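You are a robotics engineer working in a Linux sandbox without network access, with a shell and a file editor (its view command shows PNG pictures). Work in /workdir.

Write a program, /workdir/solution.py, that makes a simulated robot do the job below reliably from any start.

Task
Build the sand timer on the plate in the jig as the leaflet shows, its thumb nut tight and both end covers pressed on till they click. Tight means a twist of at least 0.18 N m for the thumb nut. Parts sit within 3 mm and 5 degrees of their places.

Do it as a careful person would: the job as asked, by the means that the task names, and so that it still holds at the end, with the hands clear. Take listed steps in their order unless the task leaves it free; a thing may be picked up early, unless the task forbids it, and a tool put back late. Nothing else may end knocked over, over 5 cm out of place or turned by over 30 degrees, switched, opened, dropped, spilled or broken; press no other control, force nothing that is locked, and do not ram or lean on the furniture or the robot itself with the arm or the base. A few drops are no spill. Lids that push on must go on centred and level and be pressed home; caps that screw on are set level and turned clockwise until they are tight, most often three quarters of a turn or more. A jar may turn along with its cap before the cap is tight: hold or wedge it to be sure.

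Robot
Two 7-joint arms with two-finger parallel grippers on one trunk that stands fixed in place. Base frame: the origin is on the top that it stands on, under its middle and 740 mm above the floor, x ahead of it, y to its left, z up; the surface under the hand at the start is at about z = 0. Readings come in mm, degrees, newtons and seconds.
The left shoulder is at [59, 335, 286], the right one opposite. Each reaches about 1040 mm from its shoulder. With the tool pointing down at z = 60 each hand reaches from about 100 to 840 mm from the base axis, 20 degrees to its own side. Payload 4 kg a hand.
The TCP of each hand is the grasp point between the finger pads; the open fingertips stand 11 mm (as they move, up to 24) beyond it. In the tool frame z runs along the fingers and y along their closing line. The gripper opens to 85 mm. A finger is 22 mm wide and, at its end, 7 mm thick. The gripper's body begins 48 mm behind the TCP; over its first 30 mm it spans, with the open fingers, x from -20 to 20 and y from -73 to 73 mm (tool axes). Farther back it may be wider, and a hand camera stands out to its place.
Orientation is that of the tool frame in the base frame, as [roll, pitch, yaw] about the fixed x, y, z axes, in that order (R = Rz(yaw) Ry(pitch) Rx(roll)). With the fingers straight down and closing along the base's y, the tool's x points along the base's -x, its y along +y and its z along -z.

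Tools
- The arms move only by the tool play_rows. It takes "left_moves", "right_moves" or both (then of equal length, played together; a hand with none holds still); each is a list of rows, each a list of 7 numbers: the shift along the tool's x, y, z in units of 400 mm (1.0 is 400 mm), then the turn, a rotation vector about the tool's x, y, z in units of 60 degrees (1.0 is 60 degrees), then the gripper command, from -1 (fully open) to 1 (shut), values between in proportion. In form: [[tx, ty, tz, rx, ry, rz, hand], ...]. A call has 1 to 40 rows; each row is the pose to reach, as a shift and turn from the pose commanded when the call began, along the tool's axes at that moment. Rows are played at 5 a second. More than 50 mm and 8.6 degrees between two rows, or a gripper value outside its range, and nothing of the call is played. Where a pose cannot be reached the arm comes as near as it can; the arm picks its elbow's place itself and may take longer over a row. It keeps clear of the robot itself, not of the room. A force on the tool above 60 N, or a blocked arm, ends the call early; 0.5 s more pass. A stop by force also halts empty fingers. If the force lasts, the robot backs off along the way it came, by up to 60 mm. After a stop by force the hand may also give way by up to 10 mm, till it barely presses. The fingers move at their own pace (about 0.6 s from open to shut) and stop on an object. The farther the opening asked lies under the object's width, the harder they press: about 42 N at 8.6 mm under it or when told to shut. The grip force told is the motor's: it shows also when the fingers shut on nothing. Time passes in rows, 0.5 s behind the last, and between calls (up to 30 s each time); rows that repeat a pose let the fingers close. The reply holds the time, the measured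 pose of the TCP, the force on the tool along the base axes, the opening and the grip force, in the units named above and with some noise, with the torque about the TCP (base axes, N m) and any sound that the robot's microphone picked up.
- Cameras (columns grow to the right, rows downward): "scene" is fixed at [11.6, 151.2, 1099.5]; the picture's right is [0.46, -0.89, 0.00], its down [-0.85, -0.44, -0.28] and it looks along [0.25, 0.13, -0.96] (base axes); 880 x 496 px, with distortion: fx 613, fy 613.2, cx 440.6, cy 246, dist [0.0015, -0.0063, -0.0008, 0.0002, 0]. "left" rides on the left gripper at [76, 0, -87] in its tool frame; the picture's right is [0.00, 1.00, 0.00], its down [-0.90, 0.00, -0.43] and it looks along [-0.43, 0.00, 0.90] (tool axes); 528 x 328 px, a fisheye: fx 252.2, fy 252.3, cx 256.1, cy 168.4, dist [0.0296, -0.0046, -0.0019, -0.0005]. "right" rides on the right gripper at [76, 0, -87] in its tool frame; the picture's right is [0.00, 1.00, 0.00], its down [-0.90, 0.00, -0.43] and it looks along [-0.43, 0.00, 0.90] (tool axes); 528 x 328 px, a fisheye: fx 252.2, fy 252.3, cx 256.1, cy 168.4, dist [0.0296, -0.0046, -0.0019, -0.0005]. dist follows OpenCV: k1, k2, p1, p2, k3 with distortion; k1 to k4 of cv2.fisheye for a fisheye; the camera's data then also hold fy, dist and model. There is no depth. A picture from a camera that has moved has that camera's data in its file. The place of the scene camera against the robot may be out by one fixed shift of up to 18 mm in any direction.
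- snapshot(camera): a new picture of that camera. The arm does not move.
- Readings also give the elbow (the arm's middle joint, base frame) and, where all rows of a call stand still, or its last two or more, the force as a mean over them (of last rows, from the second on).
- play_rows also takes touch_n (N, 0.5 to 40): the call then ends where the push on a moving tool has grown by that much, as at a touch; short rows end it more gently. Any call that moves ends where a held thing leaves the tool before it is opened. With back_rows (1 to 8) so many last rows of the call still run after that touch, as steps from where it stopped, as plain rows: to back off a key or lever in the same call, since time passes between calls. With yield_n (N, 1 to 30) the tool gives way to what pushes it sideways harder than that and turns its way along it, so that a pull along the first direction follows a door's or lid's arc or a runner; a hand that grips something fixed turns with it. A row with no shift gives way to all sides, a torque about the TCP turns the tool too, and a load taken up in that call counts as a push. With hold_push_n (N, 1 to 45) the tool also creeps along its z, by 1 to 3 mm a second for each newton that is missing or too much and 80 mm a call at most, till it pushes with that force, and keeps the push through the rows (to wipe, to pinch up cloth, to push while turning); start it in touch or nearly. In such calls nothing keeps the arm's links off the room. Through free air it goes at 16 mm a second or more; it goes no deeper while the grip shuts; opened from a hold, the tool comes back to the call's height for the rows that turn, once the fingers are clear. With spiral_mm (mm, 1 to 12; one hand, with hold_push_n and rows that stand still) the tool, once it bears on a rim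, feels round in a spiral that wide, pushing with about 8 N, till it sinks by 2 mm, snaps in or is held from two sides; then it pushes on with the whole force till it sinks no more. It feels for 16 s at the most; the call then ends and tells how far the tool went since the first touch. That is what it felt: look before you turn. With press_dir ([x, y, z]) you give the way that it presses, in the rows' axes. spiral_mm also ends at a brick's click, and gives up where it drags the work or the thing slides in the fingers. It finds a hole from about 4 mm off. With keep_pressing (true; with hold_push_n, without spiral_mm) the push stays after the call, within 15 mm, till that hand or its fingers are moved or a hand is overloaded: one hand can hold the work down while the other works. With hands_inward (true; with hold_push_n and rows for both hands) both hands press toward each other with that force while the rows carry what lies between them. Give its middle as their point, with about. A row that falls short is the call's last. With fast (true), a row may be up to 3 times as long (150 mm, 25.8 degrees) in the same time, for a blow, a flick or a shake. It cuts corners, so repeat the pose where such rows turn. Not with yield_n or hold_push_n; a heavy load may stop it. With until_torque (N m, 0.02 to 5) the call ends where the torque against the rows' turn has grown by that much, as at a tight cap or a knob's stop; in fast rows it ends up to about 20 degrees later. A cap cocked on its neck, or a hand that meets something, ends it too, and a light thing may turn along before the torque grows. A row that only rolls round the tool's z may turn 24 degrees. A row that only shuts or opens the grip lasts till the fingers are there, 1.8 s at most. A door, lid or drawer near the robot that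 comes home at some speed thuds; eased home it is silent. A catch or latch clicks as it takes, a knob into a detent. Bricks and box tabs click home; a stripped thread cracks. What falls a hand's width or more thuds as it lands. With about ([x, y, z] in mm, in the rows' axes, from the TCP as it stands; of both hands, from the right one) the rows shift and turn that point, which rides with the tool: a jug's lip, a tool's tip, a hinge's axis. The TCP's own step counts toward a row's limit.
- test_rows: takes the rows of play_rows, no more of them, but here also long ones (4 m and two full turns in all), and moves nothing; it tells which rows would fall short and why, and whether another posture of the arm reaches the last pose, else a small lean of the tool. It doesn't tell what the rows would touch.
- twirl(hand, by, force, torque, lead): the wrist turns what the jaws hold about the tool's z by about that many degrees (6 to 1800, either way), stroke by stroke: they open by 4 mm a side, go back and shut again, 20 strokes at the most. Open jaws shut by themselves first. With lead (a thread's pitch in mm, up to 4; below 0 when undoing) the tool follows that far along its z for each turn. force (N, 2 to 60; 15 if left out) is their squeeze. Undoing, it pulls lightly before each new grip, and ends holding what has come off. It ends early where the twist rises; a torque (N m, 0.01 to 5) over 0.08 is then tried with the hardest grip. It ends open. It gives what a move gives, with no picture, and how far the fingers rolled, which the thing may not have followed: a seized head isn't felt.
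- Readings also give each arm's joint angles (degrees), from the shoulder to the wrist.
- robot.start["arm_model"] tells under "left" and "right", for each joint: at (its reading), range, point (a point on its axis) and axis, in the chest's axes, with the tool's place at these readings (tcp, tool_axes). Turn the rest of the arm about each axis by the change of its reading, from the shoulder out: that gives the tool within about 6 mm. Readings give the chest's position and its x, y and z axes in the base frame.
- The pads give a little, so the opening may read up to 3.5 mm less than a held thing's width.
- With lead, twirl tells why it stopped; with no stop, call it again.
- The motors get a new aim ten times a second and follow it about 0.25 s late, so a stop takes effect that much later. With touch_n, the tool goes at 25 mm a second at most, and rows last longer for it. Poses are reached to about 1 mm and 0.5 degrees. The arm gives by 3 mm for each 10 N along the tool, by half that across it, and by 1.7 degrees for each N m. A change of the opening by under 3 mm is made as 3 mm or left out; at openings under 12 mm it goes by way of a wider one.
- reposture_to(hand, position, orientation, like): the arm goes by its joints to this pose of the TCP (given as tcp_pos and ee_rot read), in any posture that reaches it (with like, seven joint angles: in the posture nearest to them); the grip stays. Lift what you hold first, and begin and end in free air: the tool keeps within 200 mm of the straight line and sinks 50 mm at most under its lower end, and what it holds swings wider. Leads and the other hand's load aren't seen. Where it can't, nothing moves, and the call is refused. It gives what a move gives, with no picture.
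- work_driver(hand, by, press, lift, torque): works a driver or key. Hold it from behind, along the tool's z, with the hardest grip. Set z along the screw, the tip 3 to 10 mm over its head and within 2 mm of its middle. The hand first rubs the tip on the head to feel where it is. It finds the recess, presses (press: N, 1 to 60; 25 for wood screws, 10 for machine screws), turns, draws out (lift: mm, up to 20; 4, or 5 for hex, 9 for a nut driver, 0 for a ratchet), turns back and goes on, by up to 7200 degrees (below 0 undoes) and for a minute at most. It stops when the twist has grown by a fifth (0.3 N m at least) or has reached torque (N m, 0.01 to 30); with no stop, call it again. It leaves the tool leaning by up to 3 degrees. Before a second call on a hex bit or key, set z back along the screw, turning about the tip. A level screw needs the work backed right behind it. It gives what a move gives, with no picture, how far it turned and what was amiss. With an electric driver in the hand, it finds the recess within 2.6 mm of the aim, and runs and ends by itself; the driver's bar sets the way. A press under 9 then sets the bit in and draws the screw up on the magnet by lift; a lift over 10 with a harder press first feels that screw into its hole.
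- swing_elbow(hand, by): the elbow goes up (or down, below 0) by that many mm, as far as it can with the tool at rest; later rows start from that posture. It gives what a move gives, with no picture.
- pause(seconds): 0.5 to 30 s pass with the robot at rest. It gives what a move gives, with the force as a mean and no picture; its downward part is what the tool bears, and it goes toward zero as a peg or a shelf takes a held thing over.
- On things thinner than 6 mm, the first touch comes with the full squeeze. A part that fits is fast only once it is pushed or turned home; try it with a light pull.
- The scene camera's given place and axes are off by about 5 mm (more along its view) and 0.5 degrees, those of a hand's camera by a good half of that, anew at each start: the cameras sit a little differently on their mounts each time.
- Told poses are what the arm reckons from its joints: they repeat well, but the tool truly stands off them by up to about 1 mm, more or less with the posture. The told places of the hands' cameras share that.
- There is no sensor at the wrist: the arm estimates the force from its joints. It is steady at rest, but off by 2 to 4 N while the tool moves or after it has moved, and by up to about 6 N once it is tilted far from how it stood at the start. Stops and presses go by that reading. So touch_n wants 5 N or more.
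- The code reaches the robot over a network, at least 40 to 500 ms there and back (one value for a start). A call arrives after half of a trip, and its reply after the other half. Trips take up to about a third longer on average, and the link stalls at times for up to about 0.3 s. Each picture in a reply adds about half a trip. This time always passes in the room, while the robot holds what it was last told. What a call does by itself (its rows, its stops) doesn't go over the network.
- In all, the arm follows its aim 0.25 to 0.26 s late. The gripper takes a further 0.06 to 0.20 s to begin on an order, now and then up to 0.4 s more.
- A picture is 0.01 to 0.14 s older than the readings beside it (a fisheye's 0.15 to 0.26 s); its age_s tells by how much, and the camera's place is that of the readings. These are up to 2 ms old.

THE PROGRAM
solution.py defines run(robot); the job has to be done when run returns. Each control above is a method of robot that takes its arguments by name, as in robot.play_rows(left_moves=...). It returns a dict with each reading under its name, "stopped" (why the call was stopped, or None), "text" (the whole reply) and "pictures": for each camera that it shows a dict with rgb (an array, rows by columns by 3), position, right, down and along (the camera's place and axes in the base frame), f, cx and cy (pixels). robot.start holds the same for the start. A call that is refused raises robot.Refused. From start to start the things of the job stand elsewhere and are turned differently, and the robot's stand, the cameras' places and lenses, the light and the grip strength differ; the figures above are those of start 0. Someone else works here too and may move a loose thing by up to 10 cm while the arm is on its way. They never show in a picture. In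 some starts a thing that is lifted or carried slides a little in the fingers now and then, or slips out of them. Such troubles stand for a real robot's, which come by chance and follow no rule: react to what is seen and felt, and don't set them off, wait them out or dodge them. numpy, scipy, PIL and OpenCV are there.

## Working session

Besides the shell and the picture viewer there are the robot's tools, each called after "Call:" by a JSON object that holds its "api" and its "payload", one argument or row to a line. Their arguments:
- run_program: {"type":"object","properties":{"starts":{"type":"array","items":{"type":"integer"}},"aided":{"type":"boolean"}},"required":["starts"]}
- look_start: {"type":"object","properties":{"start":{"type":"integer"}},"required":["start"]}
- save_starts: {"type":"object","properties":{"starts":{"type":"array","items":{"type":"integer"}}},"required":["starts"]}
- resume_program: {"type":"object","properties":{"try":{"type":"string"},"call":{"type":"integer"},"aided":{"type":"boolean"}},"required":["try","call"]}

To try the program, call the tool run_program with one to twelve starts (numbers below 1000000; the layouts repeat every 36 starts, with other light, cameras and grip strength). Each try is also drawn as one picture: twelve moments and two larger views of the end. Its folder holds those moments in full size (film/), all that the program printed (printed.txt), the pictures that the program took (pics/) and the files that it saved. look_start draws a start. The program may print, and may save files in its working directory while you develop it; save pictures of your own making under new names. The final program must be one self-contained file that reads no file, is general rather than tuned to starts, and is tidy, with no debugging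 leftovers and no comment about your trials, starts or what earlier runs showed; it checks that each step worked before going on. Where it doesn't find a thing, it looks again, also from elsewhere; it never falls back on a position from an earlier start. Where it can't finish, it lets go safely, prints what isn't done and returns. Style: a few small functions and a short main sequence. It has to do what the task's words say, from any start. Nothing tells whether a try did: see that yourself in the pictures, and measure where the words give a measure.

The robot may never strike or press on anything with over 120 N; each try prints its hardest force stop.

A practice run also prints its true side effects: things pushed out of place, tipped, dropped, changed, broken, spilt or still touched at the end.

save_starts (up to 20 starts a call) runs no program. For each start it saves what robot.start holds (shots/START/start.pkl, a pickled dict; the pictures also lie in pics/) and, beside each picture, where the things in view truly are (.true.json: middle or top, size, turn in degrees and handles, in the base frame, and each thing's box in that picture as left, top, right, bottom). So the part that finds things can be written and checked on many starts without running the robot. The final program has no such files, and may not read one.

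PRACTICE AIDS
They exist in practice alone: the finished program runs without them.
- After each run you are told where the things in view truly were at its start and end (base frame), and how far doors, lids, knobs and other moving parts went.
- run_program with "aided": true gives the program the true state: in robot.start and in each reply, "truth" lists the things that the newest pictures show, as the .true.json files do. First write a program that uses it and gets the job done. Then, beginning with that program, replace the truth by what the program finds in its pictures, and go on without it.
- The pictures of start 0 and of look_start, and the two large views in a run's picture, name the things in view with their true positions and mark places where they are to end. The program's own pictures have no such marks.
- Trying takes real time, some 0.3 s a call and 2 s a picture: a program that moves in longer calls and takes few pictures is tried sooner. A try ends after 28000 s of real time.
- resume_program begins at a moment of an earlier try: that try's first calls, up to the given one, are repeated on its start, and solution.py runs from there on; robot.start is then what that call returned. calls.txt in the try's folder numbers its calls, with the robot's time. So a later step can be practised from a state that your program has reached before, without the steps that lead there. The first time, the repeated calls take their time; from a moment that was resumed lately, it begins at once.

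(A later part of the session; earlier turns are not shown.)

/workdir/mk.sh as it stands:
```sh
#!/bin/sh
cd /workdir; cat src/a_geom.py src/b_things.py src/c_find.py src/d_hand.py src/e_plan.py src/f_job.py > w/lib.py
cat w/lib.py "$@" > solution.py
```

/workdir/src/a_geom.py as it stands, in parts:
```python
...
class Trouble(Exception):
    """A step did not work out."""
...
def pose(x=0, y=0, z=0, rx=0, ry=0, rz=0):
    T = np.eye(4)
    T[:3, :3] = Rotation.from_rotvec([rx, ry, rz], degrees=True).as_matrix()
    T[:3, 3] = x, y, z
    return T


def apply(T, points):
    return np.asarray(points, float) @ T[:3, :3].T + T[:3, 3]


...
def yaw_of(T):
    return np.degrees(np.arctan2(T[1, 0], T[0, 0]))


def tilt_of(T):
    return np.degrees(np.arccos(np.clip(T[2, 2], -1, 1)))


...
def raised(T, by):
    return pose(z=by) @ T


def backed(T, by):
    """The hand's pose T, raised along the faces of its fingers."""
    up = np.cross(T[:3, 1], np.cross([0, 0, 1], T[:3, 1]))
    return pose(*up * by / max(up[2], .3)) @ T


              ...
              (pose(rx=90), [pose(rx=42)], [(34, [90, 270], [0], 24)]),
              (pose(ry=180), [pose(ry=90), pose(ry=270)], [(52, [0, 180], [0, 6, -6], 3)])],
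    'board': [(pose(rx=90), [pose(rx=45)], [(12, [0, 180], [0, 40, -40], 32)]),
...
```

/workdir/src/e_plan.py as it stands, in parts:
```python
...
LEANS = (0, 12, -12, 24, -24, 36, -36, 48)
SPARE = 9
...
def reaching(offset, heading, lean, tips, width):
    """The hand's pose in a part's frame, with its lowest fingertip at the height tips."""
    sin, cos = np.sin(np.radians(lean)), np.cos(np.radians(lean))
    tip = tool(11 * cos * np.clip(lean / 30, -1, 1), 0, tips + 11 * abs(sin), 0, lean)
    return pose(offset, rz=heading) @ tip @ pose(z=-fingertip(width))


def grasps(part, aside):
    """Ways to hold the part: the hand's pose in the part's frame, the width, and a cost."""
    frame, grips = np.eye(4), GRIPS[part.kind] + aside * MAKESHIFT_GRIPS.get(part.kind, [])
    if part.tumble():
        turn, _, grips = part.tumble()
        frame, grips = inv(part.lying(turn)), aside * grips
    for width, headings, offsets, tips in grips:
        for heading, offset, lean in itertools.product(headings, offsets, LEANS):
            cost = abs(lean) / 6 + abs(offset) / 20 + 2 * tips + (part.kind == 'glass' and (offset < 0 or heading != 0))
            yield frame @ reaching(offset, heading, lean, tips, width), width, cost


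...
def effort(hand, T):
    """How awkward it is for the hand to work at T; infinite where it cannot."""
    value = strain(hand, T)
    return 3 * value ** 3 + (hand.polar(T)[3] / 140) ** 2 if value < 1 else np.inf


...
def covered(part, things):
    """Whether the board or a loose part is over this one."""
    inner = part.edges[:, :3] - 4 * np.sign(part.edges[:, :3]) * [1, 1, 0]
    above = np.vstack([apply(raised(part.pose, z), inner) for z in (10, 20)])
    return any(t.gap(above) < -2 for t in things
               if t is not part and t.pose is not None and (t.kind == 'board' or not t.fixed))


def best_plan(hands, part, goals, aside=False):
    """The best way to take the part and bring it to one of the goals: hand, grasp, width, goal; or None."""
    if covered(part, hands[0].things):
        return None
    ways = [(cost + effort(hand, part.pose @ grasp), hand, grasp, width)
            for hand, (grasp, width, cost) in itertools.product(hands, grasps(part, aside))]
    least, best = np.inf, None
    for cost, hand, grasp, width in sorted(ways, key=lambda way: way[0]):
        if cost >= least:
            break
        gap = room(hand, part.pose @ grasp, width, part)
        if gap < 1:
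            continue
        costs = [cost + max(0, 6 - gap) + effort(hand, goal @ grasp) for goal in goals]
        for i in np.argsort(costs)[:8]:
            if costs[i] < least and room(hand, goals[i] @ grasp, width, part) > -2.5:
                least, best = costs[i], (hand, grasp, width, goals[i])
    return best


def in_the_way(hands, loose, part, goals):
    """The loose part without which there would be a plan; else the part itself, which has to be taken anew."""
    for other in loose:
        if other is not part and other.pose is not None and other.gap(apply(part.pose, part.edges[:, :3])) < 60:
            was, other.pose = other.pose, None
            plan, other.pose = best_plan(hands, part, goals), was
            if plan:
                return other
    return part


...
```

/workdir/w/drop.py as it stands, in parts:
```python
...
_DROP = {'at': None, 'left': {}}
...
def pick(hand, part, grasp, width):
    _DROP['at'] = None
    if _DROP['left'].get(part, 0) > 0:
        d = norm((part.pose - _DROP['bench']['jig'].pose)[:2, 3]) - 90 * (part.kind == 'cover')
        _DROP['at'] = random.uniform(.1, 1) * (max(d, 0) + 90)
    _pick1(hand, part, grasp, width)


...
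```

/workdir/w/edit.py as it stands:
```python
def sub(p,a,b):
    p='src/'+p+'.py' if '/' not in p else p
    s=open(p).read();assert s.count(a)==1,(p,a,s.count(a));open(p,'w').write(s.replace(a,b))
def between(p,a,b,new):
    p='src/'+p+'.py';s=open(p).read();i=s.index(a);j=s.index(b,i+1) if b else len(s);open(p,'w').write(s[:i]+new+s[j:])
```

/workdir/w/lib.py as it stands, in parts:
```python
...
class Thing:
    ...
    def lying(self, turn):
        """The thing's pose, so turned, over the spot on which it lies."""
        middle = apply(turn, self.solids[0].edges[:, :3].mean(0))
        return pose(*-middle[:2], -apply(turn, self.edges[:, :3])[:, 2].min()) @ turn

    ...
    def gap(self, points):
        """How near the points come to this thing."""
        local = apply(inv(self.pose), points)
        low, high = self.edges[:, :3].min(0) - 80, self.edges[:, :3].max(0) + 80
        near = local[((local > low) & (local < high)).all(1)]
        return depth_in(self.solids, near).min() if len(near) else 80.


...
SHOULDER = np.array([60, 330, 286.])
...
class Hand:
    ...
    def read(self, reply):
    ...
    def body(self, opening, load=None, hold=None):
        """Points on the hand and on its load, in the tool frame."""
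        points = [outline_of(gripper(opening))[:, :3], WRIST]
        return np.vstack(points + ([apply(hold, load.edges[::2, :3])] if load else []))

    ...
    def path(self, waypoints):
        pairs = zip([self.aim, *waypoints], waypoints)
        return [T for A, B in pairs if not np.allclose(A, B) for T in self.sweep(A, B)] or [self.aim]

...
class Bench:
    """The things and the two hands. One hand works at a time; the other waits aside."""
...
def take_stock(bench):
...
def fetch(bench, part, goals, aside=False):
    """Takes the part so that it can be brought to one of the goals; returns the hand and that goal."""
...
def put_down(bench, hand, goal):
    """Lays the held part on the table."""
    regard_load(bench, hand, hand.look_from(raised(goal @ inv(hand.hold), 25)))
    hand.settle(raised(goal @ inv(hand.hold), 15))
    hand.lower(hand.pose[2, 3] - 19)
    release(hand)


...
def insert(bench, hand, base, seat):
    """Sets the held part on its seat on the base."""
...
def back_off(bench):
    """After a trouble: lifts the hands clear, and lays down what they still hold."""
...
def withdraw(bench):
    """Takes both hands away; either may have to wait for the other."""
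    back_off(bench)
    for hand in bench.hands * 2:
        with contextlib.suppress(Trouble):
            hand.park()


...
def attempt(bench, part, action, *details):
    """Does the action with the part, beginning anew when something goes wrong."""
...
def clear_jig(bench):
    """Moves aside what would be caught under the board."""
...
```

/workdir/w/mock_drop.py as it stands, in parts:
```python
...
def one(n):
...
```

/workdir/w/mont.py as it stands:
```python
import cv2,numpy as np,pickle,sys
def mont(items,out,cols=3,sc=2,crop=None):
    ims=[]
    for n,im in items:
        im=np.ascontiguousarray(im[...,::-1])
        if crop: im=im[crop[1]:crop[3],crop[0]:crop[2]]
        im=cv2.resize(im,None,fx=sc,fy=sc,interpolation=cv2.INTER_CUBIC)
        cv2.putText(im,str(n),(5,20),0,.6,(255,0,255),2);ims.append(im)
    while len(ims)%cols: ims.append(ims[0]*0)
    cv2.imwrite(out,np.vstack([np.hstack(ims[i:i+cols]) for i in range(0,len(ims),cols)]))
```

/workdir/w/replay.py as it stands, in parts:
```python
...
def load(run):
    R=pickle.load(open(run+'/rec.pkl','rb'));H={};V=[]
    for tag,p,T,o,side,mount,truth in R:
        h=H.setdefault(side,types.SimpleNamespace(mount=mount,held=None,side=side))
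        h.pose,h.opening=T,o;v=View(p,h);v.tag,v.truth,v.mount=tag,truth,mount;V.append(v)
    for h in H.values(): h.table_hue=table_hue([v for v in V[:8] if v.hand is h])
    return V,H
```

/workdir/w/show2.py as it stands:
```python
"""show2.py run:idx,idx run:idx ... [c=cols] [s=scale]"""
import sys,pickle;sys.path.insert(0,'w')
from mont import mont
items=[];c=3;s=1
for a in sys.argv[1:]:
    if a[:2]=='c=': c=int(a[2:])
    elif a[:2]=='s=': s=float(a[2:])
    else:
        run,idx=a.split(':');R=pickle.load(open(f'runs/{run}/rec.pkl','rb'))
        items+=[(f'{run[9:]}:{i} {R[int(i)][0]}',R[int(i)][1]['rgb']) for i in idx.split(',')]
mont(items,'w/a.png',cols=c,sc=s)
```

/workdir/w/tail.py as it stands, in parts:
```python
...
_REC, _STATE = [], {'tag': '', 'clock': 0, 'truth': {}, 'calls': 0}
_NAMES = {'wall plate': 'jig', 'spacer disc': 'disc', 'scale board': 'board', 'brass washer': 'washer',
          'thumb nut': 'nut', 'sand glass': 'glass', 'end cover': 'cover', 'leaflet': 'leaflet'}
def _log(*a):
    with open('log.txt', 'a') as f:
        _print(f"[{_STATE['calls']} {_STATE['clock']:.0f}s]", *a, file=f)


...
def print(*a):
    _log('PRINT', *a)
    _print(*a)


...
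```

```bash
cd /workdir && OMP_NUM_THREADS=1 python3 - <<'E'
import sys;sys.path.insert(0,'w')
from edit import *
sub('e_plan',"        if gap < 1:\n","        if gap < .5:\n")
sub('e_plan',"""            if plan:
                return other""","""            if plan and best_plan(hands, other, [was], aside=True):
                return other""")
E
cat > w/lab2.py <<'E'


def _tumble(bench, part, turn, rise):
    J = bench['jig'].pose
    others = [t for t in bench.things if t is not part and t.pose is not None]
    goals = []
    while len(goals) < 60:
        T = J @ pose(random.uniform(-330, 330), random.uniform(-260, 40), rise, rz=random.uniform(0, 360)) @ part.lying(turn)
        if T[0, 3] > 170 and norm(abs(T[:2, 3]) - SHOULDER[:2]) > 280 and all(t.gap(apply(raised(T, -rise), part.edges[::3, :3])) > (40 if part.kind == 'board' else 15) for t in others):
            goals.append(T)
    try:
        hand, goal = fetch(bench, part, goals, True)
        if hand is None:
            return _log('NO TUMBLE', part.kind)
        put_down(bench, hand, goal)
    except Trouble as e:
        _log('TUMBLE FAILED', e)
        back_off(bench)
    _log('TUMBLED', part.kind, tilt_of(turn))
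    part.searches = 0
    search(bench, part)


_search1 = search


def search(bench, part):
    if len(_REC) > 330:
        raise Trouble('enough')
    _search1(bench, part)
    for t in _STATE['truth'] or []:
        if _NAMES.get(t['name']) == part.kind and norm(part.pose[:2, 3] - t['centre'][:2]) < 60:
            _log('TRUE', f'#{len(_REC) - 1}', part.kind, t['centre'], 'tilt', t.get('tilt'), 'EST', round(tilt_of(part.pose)), 'in jig',
                 apply(inv(bench['jig'].pose), t['centre'])[:2].round())


def _run0(robot):
    bench = _DROP['bench'] = Bench(robot)
    random.seed(int(robot.start['left_tcp_pos'][0] * 10))
    plate, board, nut = bench['plate'], bench['board'], bench['nut']
    covers = [thing for thing in bench.things if thing.kind == 'cover']
    try:
        take_stock(bench)
        clear_jig(bench)
        attempt(bench, bench['disc'], install, plate, pose(z=26))
        mode = random.randrange(3)
        if mode:
            _tumble(bench, board, pose(rx=80), 35)
        if mode == 2:
            _tumble(bench, board, pose(rx=160), 25)
        _DROP['left'][board] = 3 * (mode == 0)
        attempt(bench, board, install, plate, pose(z=32))
        _DROP['left'][bench['washer']] = 1
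        attempt(bench, bench['washer'], install, board, pose(z=12))
        _tumble(bench, nut, pose(ry=85), 6)
        attempt(bench, nut, tighten, board)
        attempt(bench, bench['glass'], install, board, pose(z=39))
        _tumble(bench, covers[0], pose(ry=85), 6)
        if mode < 2:
            _tumble(bench, covers[0], pose(ry=150), 4)
        attempt(bench, covers[0], install, board, pose(123, 0, 40.2))
    except Trouble as e:
        print('GAVE UP', e)
    withdraw(bench)
E
sed -i "s/random.uniform(.1, 1) \* (max(d, 0) + 90)/random.uniform(.65, 1) * (max(d, 0) + 110)/" w/drop.py
./mk.sh w/tail.py w/drop.py w/lab2.py; OMP_NUM_THREADS=1 timeout 400 python3 w/mock.py | cut -c1-150; OMP_NUM_THREADS=1 timeout 150 python3 w/mock_drop.py washer up 1,7,16,21
```

```text
0 12s 1072 di:r12 bo:l12@-0 wa:r nu:r gl:l@-36 co:l co:r
1 10s 984 di:r bo:l@-0 wa:r nu:r gl:l@36 co:r co:r
2 12s 1024 di:r bo:l12@0 wa:r nu:r gl:r@36 co:l co:l36(gap3)
3 14s 1073 di:l bo:r24@-0 wa:l nu:l gl:r@36 co:l co:r
4 11s 995 di:r bo:l12@0 wa:r nu:r gl:l@36 co:l co:l
5 12s 1042 di:r bo:l@-0 wa:r nu:r gl:l@36 co:l co:r
6 13s 1005 di:r bo:l12@-0 wa:r nu:r gl:l@36 co:l co:l
7 12s 1067 di:r bo:l@-0 wa:r nu:r12 gl:r@-36 co:l co:r
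8 15s 1000 di:r bo:l12@0 wa:r nu:r gl:r@36(gap4) co:r co:r12
9 18s 1011 di:l bo:r36@33 aside bo:r24@30 wa:l nu:l gl:l@36 co:r(gap1) co:r
10 13s 1129 gl:l@36 aside di:r bo:l12@0 wa:r nu:l12 gl:l@36 co:l co:l
11 13s 1024 di:r bo:l12@-0 wa:r nu:r gl:r@36 co:l co:l
12 11s 995 di:r bo:l12@0 wa:r nu:r gl:l@36 co:r co:r
13 13s 1061 di:r bo:l12@0 gl:r@36 aside wa:r nu:r gl:r@36 co:l co:r
14 21s 1165 gl:l@-36 aside di:l bo:r@-0 wa:l nu:l gl:l@-36 co:r36w34 aside co:l12 co:l
15 14s 1179 gl:l@-50 aside di:r bo:l12@0 wa:r nu:l gl:r@36 co:l co:l36
16 15s 1131 di:r12 bo:l12@0 wa:r nu:r12 gl:r@-36 co:l co:r
17 11s 1062 di:r bo:l24@-0 wa:r nu:r gl:r@36 co:l co:r
18 18s 1216 gl:r@50 aside di:l bo:l12@0 wa:l nu:r gl:r@36 co:l co:r
19 14s 1053 di:r bo:l12@0 wa:r nu:r gl:l@50 co:l co:r
20 15s 955 di:r bo:r@0 wa:r nu:r gl:l@36 co:l(gap3) co:l(gap3)
21 16s 1109 di:l bo:r@-0 gl:r@-36 aside wa:l nu:l gl:r@-36 co:r48 co:l
22 10s 991 di:r bo:l@-0 wa:r nu:r gl:l@50 co:l co:l
23 14s 1044 di:r bo:l@0 wa:r nu:r gl:l@-36 co:l co:r24
24 17s 1132 gl:l@-36 aside di:l bo:r@0 wa:l nu:r gl:l@-36 co:r co:r
25 29s 1188 di:r bo:l@0 wa:r nu:r gl:l@85 co:l co:r12w34 aside co:l
26 13s 1064 di:r bo:l12@0 wa:r nu:r gl:l@36 co:l co:r24
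27 14s 1095 gl:l@-36 aside di:r bo:l12@0 wa:r nu:l gl:l@-36 co:l co:r24
28 14s 993 gl:l12@-37 aside di:r bo:r@-0 wa:r nu:r12 gl:l@-36 co:l co:l24
29 14s 1000 di:r bo:l12@0 wa:r nu:r gl:l@36 co:l co:l
30 13s 1079 di:l bo:l@-0 wa:r nu:r gl:r@36 co:l24 co:r12
31 11s 1019 di:r bo:l@0 wa:r nu:l gl:r@36 co:r co:l
32 11s 1080 di:r bo:l12@0 wa:r nu:l gl:r@36 co:l co:l
33 12s 1052 di:r bo:l12@0 wa:r nu:l gl:r@-36 co:r co:l
34 13s 1118 gl:l@68 aside di:r bo:l12@0 wa:r nu:r gl:l@36 co:l co:r
35 16s 988 di:l bo:l@-0 wa:l nu:r gl:l@36 co:l24 co:l12w34 aside co:l
1 FAIL the washer is out of r 48s at [-50. -42.  12.] yaw 72 t0 
7 FAIL the washer is out of r 48s at [-24. -43.  12.] yaw 171 t0 
16 FAIL the washer is out of r 51s at [-61. -43.  12.] yaw -145 t0 
21 ok 24s at [-50. -70.   0.] yaw 40 t0 gl:r@36 aside wa:l(gap2)
```

```bash
cd /workdir && cat > w/t14.py <<'E'
import sys;sys.argv=['x','washer','up','1']
exec(open('w/mock_drop.py').read().split('with Pool(2) as p')[0])
def att(b,p,action,*d):
    out=[]
    print('covered',covered(p,b.things))
    for g,w,c in grasps(p,True):
        for h in b.hands:
            T=p.pose@g
            if effort(h,T)<np.inf:
                gaps=h.gaps([backed(T,z) for z in (0,5,11,18,26,35,45)],h.body(w+SPARE),p)
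                k=min(gaps,key=gaps.get);out.append((round(gaps[k],1),k.kind,h.side,round(180-tilt_of(g)),round(yaw_of(inv(b['jig'].pose)@T))))
    print(sorted(out,reverse=True)[:8])
attempt=att
print(one(7))
E
OMP_NUM_THREADS=1 python3 w/t14.py
```

```text
covered False
[(np.float64(-0.4), 'plate', 'right', 0, 96), (np.float64(-0.4), 'plate', 'right', 0, -84), (np.float64(-0.6), 'plate', 'right', 0, 81), (np.float64(-0.6), 'plate', 'right', 0, -99), (np.float64(-0.8), 'board', 'right', 12, 96), (np.float64(-0.8), 'board', 'right', 12, 81), (np.float64(-0.8), 'board', 'right', 12, -84), (np.float64(-0.8), 'board', 'right', 12, -99)]
7 ok 5s at [-24. -43.  12.] yaw 171 t0 
```

```bash
cd /workdir && OMP_NUM_THREADS=1 python3 - <<'E'
import sys;sys.path.insert(0,'w')
from edit import *
sub('e_plan',"return pose(offset, rz=heading) @ tip @","return pose(rz=heading) @ pose(offset) @ tip @")
sub('e_plan',"""        for heading, offset, lean in itertools.product(headings, offsets, LEANS):
""","""        offsets = offsets + [7, -7] * (aside and offsets == [0])
        for heading, offset, lean in itertools.product(headings, offsets, LEANS):
""")
sub('a_geom',"[0, 6, -6], 3)","[0], 3)")
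E
./mk.sh w/tail.py w/drop.py w/lab2.py; OMP_NUM_THREADS=1 timeout 150 python3 w/mock_drop.py washer up 1,7,16,21;OMP_NUM_THREADS=1 timeout 150 python3 w/mock_drop.py nut up 41,63; OMP_NUM_THREADS=1 timeout 150 python3 w/mock_drop.py nut side 1,11,13,26;  OMP_NUM_THREADS=1 timeout 150 python3 w/mock_drop.py cover back 0,1,2,3; OMP_NUM_THREADS=1 timeout 150 python3 w/mock_drop.py glass up 10,20,29,45; OMP_NUM_THREADS=1 timeout 250 python3 w/t12.py board 024_start22 023_start14 | tail -3;  OMP_NUM_THREADS=1 timeout 250 python3 w/t12.py cover 024_start8 024_start19 024_start3
```

```text
1 ok 51s at [-50. -42.  12.] yaw 72 t0 wa:r(gap1) aside wa:r
7 ok 60s at [-24. -43.  12.] yaw 171 t0 wa:r(gap2) aside wa:r
16 ok 45s at [-61. -43.  12.] yaw -145 t0 wa:r(gap1) aside wa:r
21 ok 18s at [-50. -70.   0.] yaw 40 t0 gl:r@36 aside wa:l(gap2)
41 FAIL the nut is out of reac 20s at [-119.  -42.   12.] yaw 81 t0 
63 ok 37s at [125.  47.  12.] yaw -88 t0 nu:r(gap3) aside nu:r
1 ok 3s at [  3. -36.  25.] yaw -76 t90 nu:l90(gap2) aside nu:r
11 ok 3s at [-136.  -50.   25.] yaw 100 t90 nu:r102(gap2) aside nu:l12
13 ok 3s at [-15. -99.  13.] yaw -176 t90 nu:r90(gap3) aside nu:r
26 ok 4s at [-79. -12.  57.] yaw -147 t90 nu:r126(gap1) aside nu:l12
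0 FAIL the cover is out of re 2s at [184.  26.  17.] yaw 96 t180 
1 ok 6s at [238.  36.  17.] yaw 72 t180 co:l156 aside co:l90 aside co:r
2 ok 5s at [278.  -3.  17.] yaw 123 t180 co:l156 aside co:r90 aside co:r36(gap4)
3 ok 6s at [276.  57.  17.] yaw 30 t180 co:l156 aside co:l90 aside co:l
10 FAIL the glass is out of re 6s at [195.  20.   9.] yaw 79 t0 
20 FAIL there is no clear way  2s at [245. -35.  47.] yaw -17 t17 
29 FAIL the glass is out of re 5s at [320.  61.   9.] yaw -175 t0 
45 FAIL the glass is out of re 5s at [232.  57.   9.] yaw -117 t0 
024_start22 47 true t0 z25 est t1 err [-0.3  0.7 -0.5] s 1.93 next 1.75 23s 
024_start22 52 true t0 z25 est t0 err [-1.1  0.3 -0.2] s 1.95 next 1.61 24s 
024_start22 57 true t179 z26 est t180 err [-1.1  1.1 -0.7] s 2.21 next 1.94 29s 
024_start19 82 true t0 z9 est t1 err [0.6 1.1 1.5] s 1.37 next 1.32 15s 
024_start19 99 true t178 z14 est t177 err [ 0.4 -0.3  1.1] s 1.47 next 1.35 14s 
024_start19 104 true t170 z13 est t171 err [ 0.5 -0.4  0.4] s 1.46 next 1.35 14s 
024_start19 120 true t0 z9 est t0 err [ 0.5 -0.2 -0.3] s 1.28 next 1.20 12s 
024_start3 61 true t0 z9 est t5 err [ 0.2 -0.  -0.6] s 1.49 next 1.44 12s 
024_start3 66 true t0 z9 est t3 err [ 0.6  0.8 -0.9] s 1.41 next 1.32 12s 
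024_start3 80 true t0 z9 est t0 err [ 0.7 -0.3  1.5] s 1.56 next 1.44 13s 
024_start3 86 true t159 z14 est t160 err [-0.  -0.2  1.4] s 1.33 next 1.15 12s 
024_start31 101 true t0 z9 est t3 err [-0.2  0.8  0.8] s 1.54 next 1.42 19s 
024_start31 106 true t0 z9 est t0 err [-0.1  0.8 -0.3] s 1.53 next 1.39 19s 
024_start31 117 true t0 z9 est t2 err [-0.9  0.5  0.2] s 1.50 next 1.36 14s 
024_start31 122 true t0 z81 est t5 err [ 0.1 -0.3  0.9] s 1.23 next 1.12 11s 
024_start8 86 true t90 z17 est t89 err [ 1.  -0.6 -0.9] s 1.07 next 1.03 8s 
024_start8 91 true t0 z9 est t2 err [-0.4 -0.2  0.6] s 1.52 next 1.41 16s 
024_start8 99 true t0 z9 est t6 err [-0.4 -0.1  0.7] s 1.50 next 1.35 12s 
```

Call:
{"api": "run_program", "payload": {
  "starts": [48,49,50,51,52,53,54,55,56,57,58,59],
  "aided": true
}}

```text
start 48: the program ran to its end; ended at 2607 s after 863 calls; force stops 0; side effects: none; picture: runs/026_start48/film.png
truly, at the start (base frame, mm): spacer disc middle [235.0, 208.0, 16.0], turned -90.0 degrees; brass washer middle [228.0, 143.0, 15.0], turned -95.0 degrees; scale board middle [347.0, 369.0, 25.0], turned 9.0 degrees; sand glass middle [325.0, -255.0, 9.0], turned 95.0 degrees; thumb nut middle [290.0, 88.0, 6.0], turned 156.0 degrees; end cover middle [167.0, 70.0, 9.0], turned 163.0 degrees; end cover middle [519.0, -251.0, 9.0], turned 38.0 degrees; wall plate middle [370.0, 60.0, 34.0], turned -90.0 degrees; leaflet middle [677.0, 105.0, 133.0], turned -89.0 degrees
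truly, at the end (base frame, mm): brass washer middle [306.0, 109.0, 8.0], turned -71.0 degrees; scale board middle [370.0, 60.0, 57.0], turned -90.0 degrees; sand glass middle [325.0, -255.0, 9.0], turned 95.0 degrees; thumb nut middle [282.0, 93.0, 6.0], turned 163.0 degrees; end cover middle [167.0, 70.0, 9.0], turned 163.0 degrees; end cover middle [519.0, -251.0, 9.0], turned 38.0 degrees
board: it slipped out of the fingers; looking again
washer: dropped; looking again
washer: the washer is out of reach; looking again
washer: the washer is out of reach; looking again
washer: the washer is out of reach; looking again
washer: the washer is out of reach; looking again
washer: the washer is out of reach; looking again
washer: the washer is out of reach; looking again
washer: the washer could not be handled; looking again
washer: the washer is out of reach; looking again
washer: the washer is out of reach; looking again
washer: the washer is out of reach; looking again
washer: the washer is out of reach; looking again
washer: the washer is out of reach; looking again
washer: the washer is out of reach; looking again
washer: the washer could not be handled; looking again
washer: the washer is out of reach; looking again
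washer: the washer is out of reach; looking again
washer: the washer is out of reach; looking again
washer: the fingers did not close on it; looking again
washer: the washer is out of reach; looking again
washer: the washer is out of reach; looking again
washer: the washer could not be handled; looking again
washer: the washer is out of reach; looking again
washer: the washer is out of reach; looking again
washer: the fingers did not close on it; looking again
washer: the washer is out of reach; looking again
washer: the washer is out of reach; looking again
washer: the washer is out of reach; looking again
washer: the washer could not be handled; looking again
washer: the washer is out of reach; looking again
washer: the washer is out of reach; looking again
washer: the washer is out of reach; looking again
washer: the washer is out of reach; looking again
washer: the washer is out of reach; looking again
washer: the fingers did not close on it; looking again
washer: the washer could not be handled; looking again
GAVE UP the washer could not be handled

start 49: the program ran to its end; ended at 507 s after 203 calls; force stops 0; side effects: none; picture: runs/026_start49/film.png
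truly, at the start (base frame, mm): spacer disc middle [185.0, 208.0, 16.0], turned -90.0 degrees; brass washer middle [185.0, 142.0, 15.0], turned -90.0 degrees; scale board middle [261.0, 389.0, 25.0], turned 39.0 degrees; sand glass middle [213.0, 31.0, 18.0], turned 110.0 degrees; thumb nut middle [152.0, 38.0, 6.0], turned 46.0 degrees; end cover middle [454.0, -221.0, 9.0], turned -5.0 degrees; end cover middle [300.0, -183.0, 9.0], turned 33.0 degrees; wall plate middle [320.0, 60.0, 34.0], turned -90.0 degrees; leaflet middle [624.0, -5.0, 133.0], turned -87.0 degrees
truly, at the end (base frame, mm): spacer disc middle [320.0, 60.0, 29.0], turned -60.0 degrees; brass washer middle [185.0, 142.0, 15.0], turned -90.0 degrees; scale board middle [365.0, 306.0, 26.0], turned -28.0 degrees; sand glass middle [213.0, 31.0, 18.0], turned 110.0 degrees; thumb nut middle [152.0, 38.0, 6.0], turned 46.0 degrees; end cover middle [454.0, -221.0, 9.0], turned -5.0 degrees; end cover middle [300.0, -183.0, 9.0], turned 33.0 degrees
GAVE UP the board is not to be seen

start 50: the program ran to its end; ended at 1029 s after 478 calls; force stops 0; side effects: none; picture: runs/026_start50/film.png
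truly, at the start (base frame, mm): spacer disc middle [392.0, -65.0, 16.0], turned 0.0 degrees; brass washer middle [455.0, -59.0, 15.0], turned 1.0 degrees; scale board middle [218.0, 47.0, 25.0], turned -72.0 degrees; sand glass middle [691.0, 120.0, 19.0], turned -103.0 degrees; thumb nut middle [504.0, -9.0, 6.0], turned -132.0 degrees; end cover middle [549.0, -89.0, 9.0], turned 144.0 degrees; end cover middle [876.0, -121.0, 9.0], turned 127.0 degrees; leaflet middle [423.0, 354.0, 133.0], turned -2.0 degrees; wall plate middle [540.0, 70.0, 34.0], turned 0.0 degrees
truly, at the end (base frame, mm): scale board middle [540.0, 70.0, 57.0], turned 180.0 degrees; sand glass middle [541.0, 70.0, 71.0], turned 0.0 degrees; thumb nut middle [540.0, 70.0, 52.0], turned -96.0 degrees; end cover middle [663.0, 70.0, 81.0], turned 0.0 degrees; end cover middle [876.0, -121.0, 9.0], turned 127.0 degrees

start 51: the program ran to its end; ended at 1031 s after 503 calls; force stops 0; side effects: none; picture: runs/026_start51/film.png
truly, at the start (base frame, mm): spacer disc middle [235.0, 258.0, 16.0], turned -90.0 degrees; brass washer middle [232.0, 189.0, 15.0], turned -87.0 degrees; scale board middle [315.0, 465.0, 25.0], turned 50.0 degrees; sand glass middle [336.0, -10.0, 21.0], turned -1.0 degrees; thumb nut middle [293.0, -239.0, 6.0], turned -36.0 degrees; end cover middle [113.0, -9.0, 9.0], turned -58.0 degrees; end cover middle [383.0, -115.0, 9.0], turned 15.0 degrees; wall plate middle [370.0, 110.0, 34.0], turned -90.0 degrees; leaflet middle [631.0, 97.0, 133.0], turned -91.0 degrees
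truly, at the end (base frame, mm): scale board middle [370.0, 110.0, 57.0], turned -90.0 degrees; sand glass middle [370.0, 110.0, 71.0], turned 90.0 degrees; thumb nut middle [370.0, 110.0, 52.0], turned 47.0 degrees; end cover middle [113.0, -9.0, 9.0], turned -58.0 degrees; end cover middle [369.0, -13.0, 81.0], turned 90.0 degrees
cover: it slipped out of the fingers; looking again

start 52: the program ran to its end; ended at 544 s after 227 calls; force stops 0; side effects: none; picture: runs/026_start52/film.png
truly, at the start (base frame, mm): spacer disc middle [135.0, 258.0, 16.0], turned -90.0 degrees; brass washer middle [135.0, 192.0, 15.0], turned -90.0 degrees; scale board middle [273.0, 446.0, 25.0], turned 74.0 degrees; sand glass middle [390.0, -173.0, 9.0], turned -170.0 degrees; thumb nut middle [41.0, 229.0, 6.0], turned 44.0 degrees; end cover middle [162.0, 103.0, 9.0], turned 132.0 degrees; end cover middle [360.0, -149.0, 9.0], turned -91.0 degrees; leaflet middle [535.0, 162.0, 133.0], turned -92.0 degrees; wall plate middle [270.0, 110.0, 34.0], turned -90.0 degrees
truly, at the end (base frame, mm): spacer disc middle [269.0, 109.0, 29.0], turned -30.0 degrees; brass washer middle [135.0, 192.0, 15.0], turned -90.0 degrees; scale board middle [398.0, 170.0, 26.0], turned -84.0 degrees; sand glass middle [390.0, -173.0, 9.0], turned -170.0 degrees; thumb nut middle [41.0, 229.0, 6.0], turned 44.0 degrees; end cover middle [162.0, 103.0, 9.0], turned 132.0 degrees; end cover middle [360.0, -149.0, 9.0], turned -91.0 degrees
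board: dropped; looking again
board: dropped; looking again
GAVE UP the board is not to be seen

start 53: the program ran to its end; ended at 1339 s after 602 calls; force stops 0; side effects: none; picture: runs/026_start53/film.png
truly, at the start (base frame, mm): spacer disc middle [185.0, 358.0, 16.0], turned -90.0 degrees; brass washer middle [185.0, 292.0, 15.0], turned -90.0 degrees; scale board middle [195.0, 474.0, 25.0], turned -165.0 degrees; sand glass middle [385.0, -73.0, 9.0], turned 50.0 degrees; thumb nut middle [120.0, 45.0, 6.0], turned 67.0 degrees; end cover middle [172.0, 209.0, 9.0], turned 153.0 degrees; end cover middle [301.0, -29.0, 9.0], turned -63.0 degrees; wall plate middle [320.0, 210.0, 34.0], turned -90.0 degrees; leaflet middle [554.0, 316.0, 133.0], turned -90.0 degrees
truly, at the end (base frame, mm): scale board middle [320.0, 210.0, 57.0], turned 90.0 degrees; sand glass middle [320.0, 210.0, 71.0], turned 90.0 degrees; thumb nut middle [320.0, 210.0, 52.0], turned 78.0 degrees; end cover middle [396.0, 7.0, 25.0], turned 119.0 degrees; end cover middle [355.0, 2.0, 17.0], turned 177.0 degrees
cover: the cover is out of reach; looking again
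cover: the cover is out of reach; looking again
cover: the hand did not arrive (None); looking again
cover: the cover is not to be seen; looking again
GAVE UP the cover is not to be seen

start 54: the program ran to its end; ended at 531 s after 232 calls; force stops 0; side effects: none; picture: runs/026_start54/film.png
truly, at the start (base frame, mm): spacer disc middle [608.0, 65.0, 16.0], turned 180.0 degrees; brass washer middle [542.0, 65.0, 15.0], turned 180.0 degrees; scale board middle [744.0, 79.0, 25.0], turned 117.0 degrees; sand glass middle [290.0, -57.0, 19.0], turned 109.0 degrees; thumb nut middle [479.0, 113.0, 6.0], turned -40.0 degrees; end cover middle [353.0, 219.0, 9.0], turned -56.0 degrees; end cover middle [145.0, -35.0, 9.0], turned -4.0 degrees; wall plate middle [460.0, -70.0, 34.0], turned 180.0 degrees; leaflet middle [560.0, -297.0, 133.0], turned -180.0 degrees
truly, at the end (base frame, mm): spacer disc middle [460.0, -69.0, 29.0], turned -165.0 degrees; brass washer middle [542.0, 65.0, 15.0], turned 180.0 degrees; scale board middle [610.0, 233.0, 26.0], turned 164.0 degrees; sand glass middle [309.0, 134.0, 9.0], turned 0.0 degrees; thumb nut middle [479.0, 113.0, 6.0], turned -40.0 degrees; end cover middle [353.0, 219.0, 9.0], turned -56.0 degrees; end cover middle [145.0, -35.0, 9.0], turned -4.0 degrees
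GAVE UP the board is not to be seen

start 55: the program ran to its end; ended at 882 s after 406 calls; force stops 0; side effects: wj timer board was dropped, not set down; picture: runs/026_start55/film.png
truly, at the start (base frame, mm): spacer disc middle [185.0, 208.0, 16.0], turned -90.0 degrees; brass washer middle [190.0, 138.0, 15.0], turned -90.0 degrees; scale board middle [417.0, 319.0, 25.0], turned -12.0 degrees; sand glass middle [185.0, -235.0, 9.0], turned -2.0 degrees; thumb nut middle [227.0, 13.0, 6.0], turned 93.0 degrees; end cover middle [373.0, -203.0, 9.0], turned 154.0 degrees; end cover middle [176.0, -270.0, 9.0], turned 16.0 degrees; leaflet middle [552.0, -73.0, 133.0], turned -93.0 degrees; wall plate middle [320.0, 60.0, 34.0], turned -90.0 degrees
truly, at the end (base frame, mm): scale board middle [320.0, 59.0, 57.0], turned -90.0 degrees; sand glass middle [320.0, 59.0, 71.0], turned -90.0 degrees; thumb nut middle [320.0, 60.0, 52.0], turned 89.0 degrees; end cover middle [373.0, -203.0, 9.0], turned 154.0 degrees; end cover middle [320.0, 182.0, 81.0], turned -90.0 degrees
board: dropped; looking again
board: dropped; looking again
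board: dropped; looking again
washer: dropped; looking whether it fell into place

start 56: the program ran to its end; ended at 1268 s after 529 calls; force stops 0; side effects: none; picture: runs/026_start56/film.png
truly, at the start (base frame, mm): spacer disc middle [135.0, 158.0, 16.0], turned -90.0 degrees; brass washer middle [132.0, 93.0, 15.0], turned -87.0 degrees; scale board middle [291.0, 242.0, 25.0], turned -3.0 degrees; sand glass middle [303.0, -343.0, 9.0], turned 85.0 degrees; thumb nut middle [300.0, 332.0, 6.0], turned -87.0 degrees; end cover middle [185.0, -135.0, 9.0], turned 158.0 degrees; end cover middle [205.0, -227.0, 9.0], turned 97.0 degrees; leaflet middle [477.0, -109.0, 133.0], turned -86.0 degrees; wall plate middle [270.0, 10.0, 34.0], turned -90.0 degrees
truly, at the end (base frame, mm): scale board middle [270.0, 9.0, 57.0], turned -90.0 degrees; sand glass middle [270.0, 9.0, 71.0], turned 90.0 degrees; thumb nut middle [270.0, 10.0, 52.0], turned -126.0 degrees; end cover middle [271.0, -114.0, 81.0], turned 90.0 degrees; end cover middle [205.0, -227.0, 9.0], turned 97.0 degrees
board: dropped; looking again
board: dropped; looking again
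board: dropped; looking again
washer: dropped; looking whether it fell into place

start 57: the program ran to its end; ended at 540 s after 205 calls; force stops 0; side effects: none; picture: runs/026_start57/film.png
truly, at the start (base frame, mm): spacer disc middle [392.0, -65.0, 16.0], turned 0.0 degrees; brass washer middle [458.0, -65.0, 15.0], turned 0.0 degrees; scale board middle [239.0, 59.0, 25.0], turned -60.0 degrees; sand glass middle [459.0, -113.0, 21.0], turned 92.0 degrees; thumb nut middle [570.0, -16.0, 6.0], turned -109.0 degrees; end cover middle [744.0, 196.0, 9.0], turned -89.0 degrees; end cover middle [902.0, -23.0, 9.0], turned 172.0 degrees; leaflet middle [437.0, 341.0, 133.0], turned -9.0 degrees; wall plate middle [540.0, 70.0, 34.0], turned 0.0 degrees
truly, at the end (base frame, mm): spacer disc middle [540.0, 70.0, 29.0], turned 30.0 degrees; brass washer middle [458.0, -65.0, 15.0], turned 0.0 degrees; scale board middle [232.0, -64.0, 26.0], turned -142.0 degrees; sand glass middle [459.0, -113.0, 21.0], turned 92.0 degrees; thumb nut middle [570.0, -16.0, 6.0], turned -109.0 degrees; end cover middle [744.0, 196.0, 9.0], turned -89.0 degrees; end cover middle [902.0, -23.0, 9.0], turned 172.0 degrees
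GAVE UP the board is not to be seen

start 58: the program ran to its end; ended at 961 s after 469 calls; force stops 0; side effects: none; picture: runs/026_start58/film.png
truly, at the start (base frame, mm): spacer disc middle [235.0, 258.0, 16.0], turned -90.0 degrees; brass washer middle [235.0, 192.0, 15.0], turned -90.0 degrees; scale board middle [394.0, 451.0, 25.0], turned 148.0 degrees; sand glass middle [420.0, -99.0, 9.0], turned -136.0 degrees; thumb nut middle [135.0, 128.0, 6.0], turned -14.0 degrees; end cover middle [448.0, -136.0, 9.0], turned -66.0 degrees; end cover middle [240.0, -226.0, 9.0], turned 29.0 degrees; wall plate middle [370.0, 110.0, 34.0], turned -90.0 degrees; leaflet middle [662.0, 208.0, 133.0], turned -89.0 degrees
truly, at the end (base frame, mm): scale board middle [370.0, 110.0, 57.0], turned 90.0 degrees; sand glass middle [370.0, 109.0, 71.0], turned -90.0 degrees; thumb nut middle [370.0, 110.0, 52.0], turned 45.0 degrees; end cover middle [370.0, 234.0, 81.0], turned 90.0 degrees; end cover middle [240.0, -226.0, 9.0], turned 29.0 degrees

start 59: the program ran to its end; ended at 2587 s after 1167 calls; force stops 0; side effects: none; picture: runs/026_start59/film.png
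truly, at the start (base frame, mm): spacer disc middle [235.0, 258.0, 16.0], turned -90.0 degrees; brass washer middle [235.0, 192.0, 15.0], turned -90.0 degrees; scale board middle [435.0, 395.0, 25.0], turned -13.0 degrees; sand glass middle [287.0, -153.0, 13.0], turned -168.0 degrees; thumb nut middle [137.0, 122.0, 6.0], turned -90.0 degrees; end cover middle [86.0, 49.0, 9.0], turned -144.0 degrees; end cover middle [254.0, -250.0, 9.0], turned 140.0 degrees; wall plate middle [370.0, 110.0, 34.0], turned -90.0 degrees; leaflet middle [604.0, 51.0, 133.0], turned -81.0 degrees
truly, at the end (base frame, mm): brass washer middle [340.0, 128.0, 33.0], turned -77.0 degrees; scale board middle [371.0, 111.0, 57.0], turned -90.0 degrees; sand glass middle [287.0, -153.0, 13.0], turned -168.0 degrees; thumb nut middle [137.0, 122.0, 6.0], turned -90.0 degrees; end cover middle [86.0, 49.0, 9.0], turned -144.0 degrees; end cover middle [254.0, -250.0, 9.0], turned 140.0 degrees
washer: dropped; looking whether it fell into place
washer: it does not sit right; looking again
washer: the fingers did not close on it; looking again
washer: the washer is out of reach; looking again
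washer: the fingers did not close on it; looking again
washer: the washer is out of reach; looking again
washer: the fingers did not close on it; looking again
washer: the fingers did not close on it; looking again
washer: the washer is out of reach; looking again
washer: the washer could not be handled; looking again
washer: the washer is out of reach; looking again
washer: the washer is out of reach; looking again
washer: the fingers did not close on it; looking again
washer: the washer is out of reach; looking again
washer: the fingers did not close on it; looking again
washer: the washer is out of reach; looking again
washer: the washer could not be handled; looking again
washer: the fingers did not close on it; looking again
washer: the fingers did not close on it; looking again
GAVE UP the washer could not be handled
```

```bash
cd /workdir; for r in runs/026_*; do echo "== ${r#runs/026_}"; grep -E "TRUE|TUMBL|DROP" $r/log.txt | sed -E 's/^\[[0-9]+ [0-9]+s\] //; s/\.0//g; s/ in jig/ J/; s/  +/ /g' | awk '{k=$0; sub(/#[0-9]+/,"",k); if(k!=p) print; p=k}' | head -14 | tr '\n' ';' | cut -c1-900; echo; done
```

```text
== start48
TUMBLED board 80;TRUE #25 board [383, 368, 25] tilt 0 EST 0 J [-308. 13.];NO TUMBLE board;TRUE #30 board [384, 349, 25] tilt 0 EST 1 J [-289. 14.];DROP washer from [355. 74.8 71.3] J [-15.1 -14.7];TRUE #42 washer [308, 102, 9] tilt 142 EST 0 J [-42. -62.];TRUE #56 washer [308, 102, 9] tilt 142 EST 1 J [-42. -62.];TRUE #59 washer [308, 102, 9] tilt 142 EST 0 J [-42. -62.];TRUE #67 washer [308, 102, 9] tilt 142 EST 2 J [-42. -62.];TRUE #70 washer [308, 102, 9] tilt 142 EST 0 J [-42. -62.];TRUE #81 washer [308, 102, 9] tilt 142 EST 5 J [-42. -62.];TRUE #84 washer [308, 102, 9] tilt 142 EST 0 J [-42. -62.];TRUE #101 washer [308, 102, 9] tilt 142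 EST 2 J [-42. -62.];TRUE #109 washer [308, 102, 9] tilt 142 EST 0 J [-42. -62.];

== start49
TUMBLED board 80;

== start50
TUMBLED board 80;TRUE #30 board [227, 73, 25] tilt 0 EST 0 J [-313. 3.];NO TUMBLE board;TUMBLE FAILED the fingers did not close on it;TUMBLED nut 85;TRUE #47 nut [510, -3, 6] tilt 0 EST 6 J [-30. -73.];TUMBLED cover 85;TRUE #69 cover [593, -117, 17] tilt 90 EST 91 J [ 53. -187.];TRUE #75 cover [571, -122, 9] tilt 0 EST 0 J [ 31. -192.];

== start51
TUMBLED board 80;TRUE #28 board [325, 478, 25] tilt 0 EST 0 J [-368. -45.];NO TUMBLE board;TUMBLE FAILED there is no clear way for the hand;TUMBLED nut 85;TRUE #46 nut [319, -100, 6] tilt 0 EST 0 J [210. -51.];TUMBLED cover 85;TRUE #68 cover [397, 355, 17] tilt 90 EST 89 J [-245. 27.];TRUE #73 cover [409, 339, 9] tilt 0 EST 0 J [-229. 39.];

== start52
DROP board from [360.5 277.6 178.8] J [-167.8 90.1];TRUE #24 board [311, 309, 31] tilt 15 EST 15 J [-199. 41.];DROP board from [341.3 154.2 83. ] J [-44.3 71.2];

== start53
TUMBLE FAILED it slipped out of the fingers;TUMBLED board 80;TRUE #24 board [199, 494, 25] tilt 0 EST 0 J [-284. -122.];NO TUMBLE board;NO TUMBLE nut;TUMBLED cover 85;TRUE #58 cover [172, 209, 9] tilt 0 EST 92 J [ 1. -149.];TRUE #69 cover [172, 209, 9] tilt 0 EST 0 J [ 1. -149.];

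== start54
TUMBLED board 80;

== start55
DROP board from [420.6 320.5 300.5] J [-261.4 99.8];TRUE #24 board [418, 320, 25] tilt 0 EST 0 J [-261. 97.];DROP board from [428.4 271.6 258. ] J [-212.4 107.6];TRUE #29 board [424, 287, 25] tilt 0 EST 1 J [-228. 103.];DROP board from [425.7 287.3 275.2] J [-228.1 104.9];TRUE #39 board [437, 301, 25] tilt 0 EST 1 J [-242. 116.];DROP washer from [319.9 59.2 59. ] J [-0.3 -1.4];NO TUMBLE nut;NO TUMBLE cover;

== start56
DROP board from [335.4 9.5 86. ] J [-0.8 64.8];TRUE #24 board [347, 4, 32] tilt 16 EST 17 J [ 5. 76.];DROP board from [332.1 113. 76.8] J [-104.2 61.3];TRUE #29 board [367, 14, 25] tilt 0 EST 0 J [-5. 96.];DROP board from [349.2 108.6 85.5] J [-99.9 78.4];TRUE #39 board [363, 71, 25] tilt 0 EST 0 J [-62. 92.];DROP washer from [270. 9.4 59. ] J [-0.5 -0.6];NO TUMBLE nut;NO TUMBLE cover;

== start57
TUMBLED board 80;

== start58
TUMBLED board 80;TRUE #25 board [344, 446, 25] tilt 0 EST 0 J [-336. -26.];NO TUMBLE board;TUMBLED nut 85;TRUE #43 nut [297, -117, 13] tilt 90 EST 91 J [227. -73.];TRUE #49 nut [260, 104, 6] tilt 0 EST 0 J [ 6. -110.];TUMBLE FAILED the hand did not arrive (None);TUMBLED cover 85;TRUE #71 cover [320, 324, 9] tilt 0 EST 0 J [-214. -50.];

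== start59
TUMBLED board 80;TRUE #25 board [320, 449, 25] tilt 0 EST 0 J [-339. -49.];NO TUMBLE board;DROP washer from [369.6 110.8 68. ] J [-0.5 0.7];TRUE #46 washer [341, 125, 34] tilt 77 EST 0 J [-15. -28.];TRUE #56 washer [341, 125, 34] tilt 77 EST 5 J [-15. -28.];TRUE #61 washer [340, 127, 33] tilt 78 EST 0 J [-17. -29.];TRUE #117 washer [340, 127, 33] tilt 78 EST 1 J [-17. -29.];TRUE #134 washer [341, 127, 33] tilt 77 EST 0 J [-17. -28.];TRUE #154 washer [341, 127, 33] tilt 77 EST 3 J [-17. -28.];TRUE #159 washer [341, 127, 33] tilt 77 EST 1 J [-17. -28.];TRUE #170 washer [341, 127, 33] tilt 77 EST 0 J [-17. -28.];TRUE #175 washer [341, 127, 33] tilt 77 EST 1 J [-17. -28.];TRUE #188 washer [341, 127, 33] tilt 77 EST 0 J [-17. -28.];
```

```bash
cd /workdir && OMP_NUM_THREADS=1 python3 - <<'E'
import pickle
for s in (49,52,54,57):
    R=pickle.load(open(f'runs/026_start{s}/rec.pkl','rb'))
    print(s,[i for i in range(1,len(R)) if R[i][0]=='search' and R[i-1][0]!='search'],len(R),[t for t in R[-27][6] if 'board' in t['name']])
E
```

```text
49 [23] 50 [{'name': 'scale board', 'centre': [365.0, 306.0, 26.0], 'size': [280.0, 52.0, 50.0], 'yaw': -28.0, 'tilt': 90, 'foot_top_z': [0.0, 52.0]}]
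52 [22, 27] 54 [{'name': 'scale board', 'centre': [398.0, 170.0, 26.0], 'size': [280.0, 52.0, 50.0], 'yaw': -84.0, 'tilt': 90, 'foot_top_z': [0.0, 52.0]}]
54 [26] 53 [{'name': 'scale board', 'centre': [610.0, 233.0, 26.0], 'size': [280.0, 52.0, 50.0], 'yaw': 164.0, 'tilt': 90, 'foot_top_z': [0.0, 52.0]}]
57 [23] 50 [{'name': 'scale board', 'centre': [232.0, -64.0, 26.0], 'size': [280.0, 52.0, 50.0], 'yaw': -142.0, 'tilt': 90, 'foot_top_z': [0.0, 52.0]}]
```

```bash
cd /workdir && OMP_NUM_THREADS=1 python3 w/show2.py 026_start49:23,24 026_start52:27,29 026_start48:41,42 026_start59:45,46 026_start53:57 c=3 s=1
```

```text
(no output)
```

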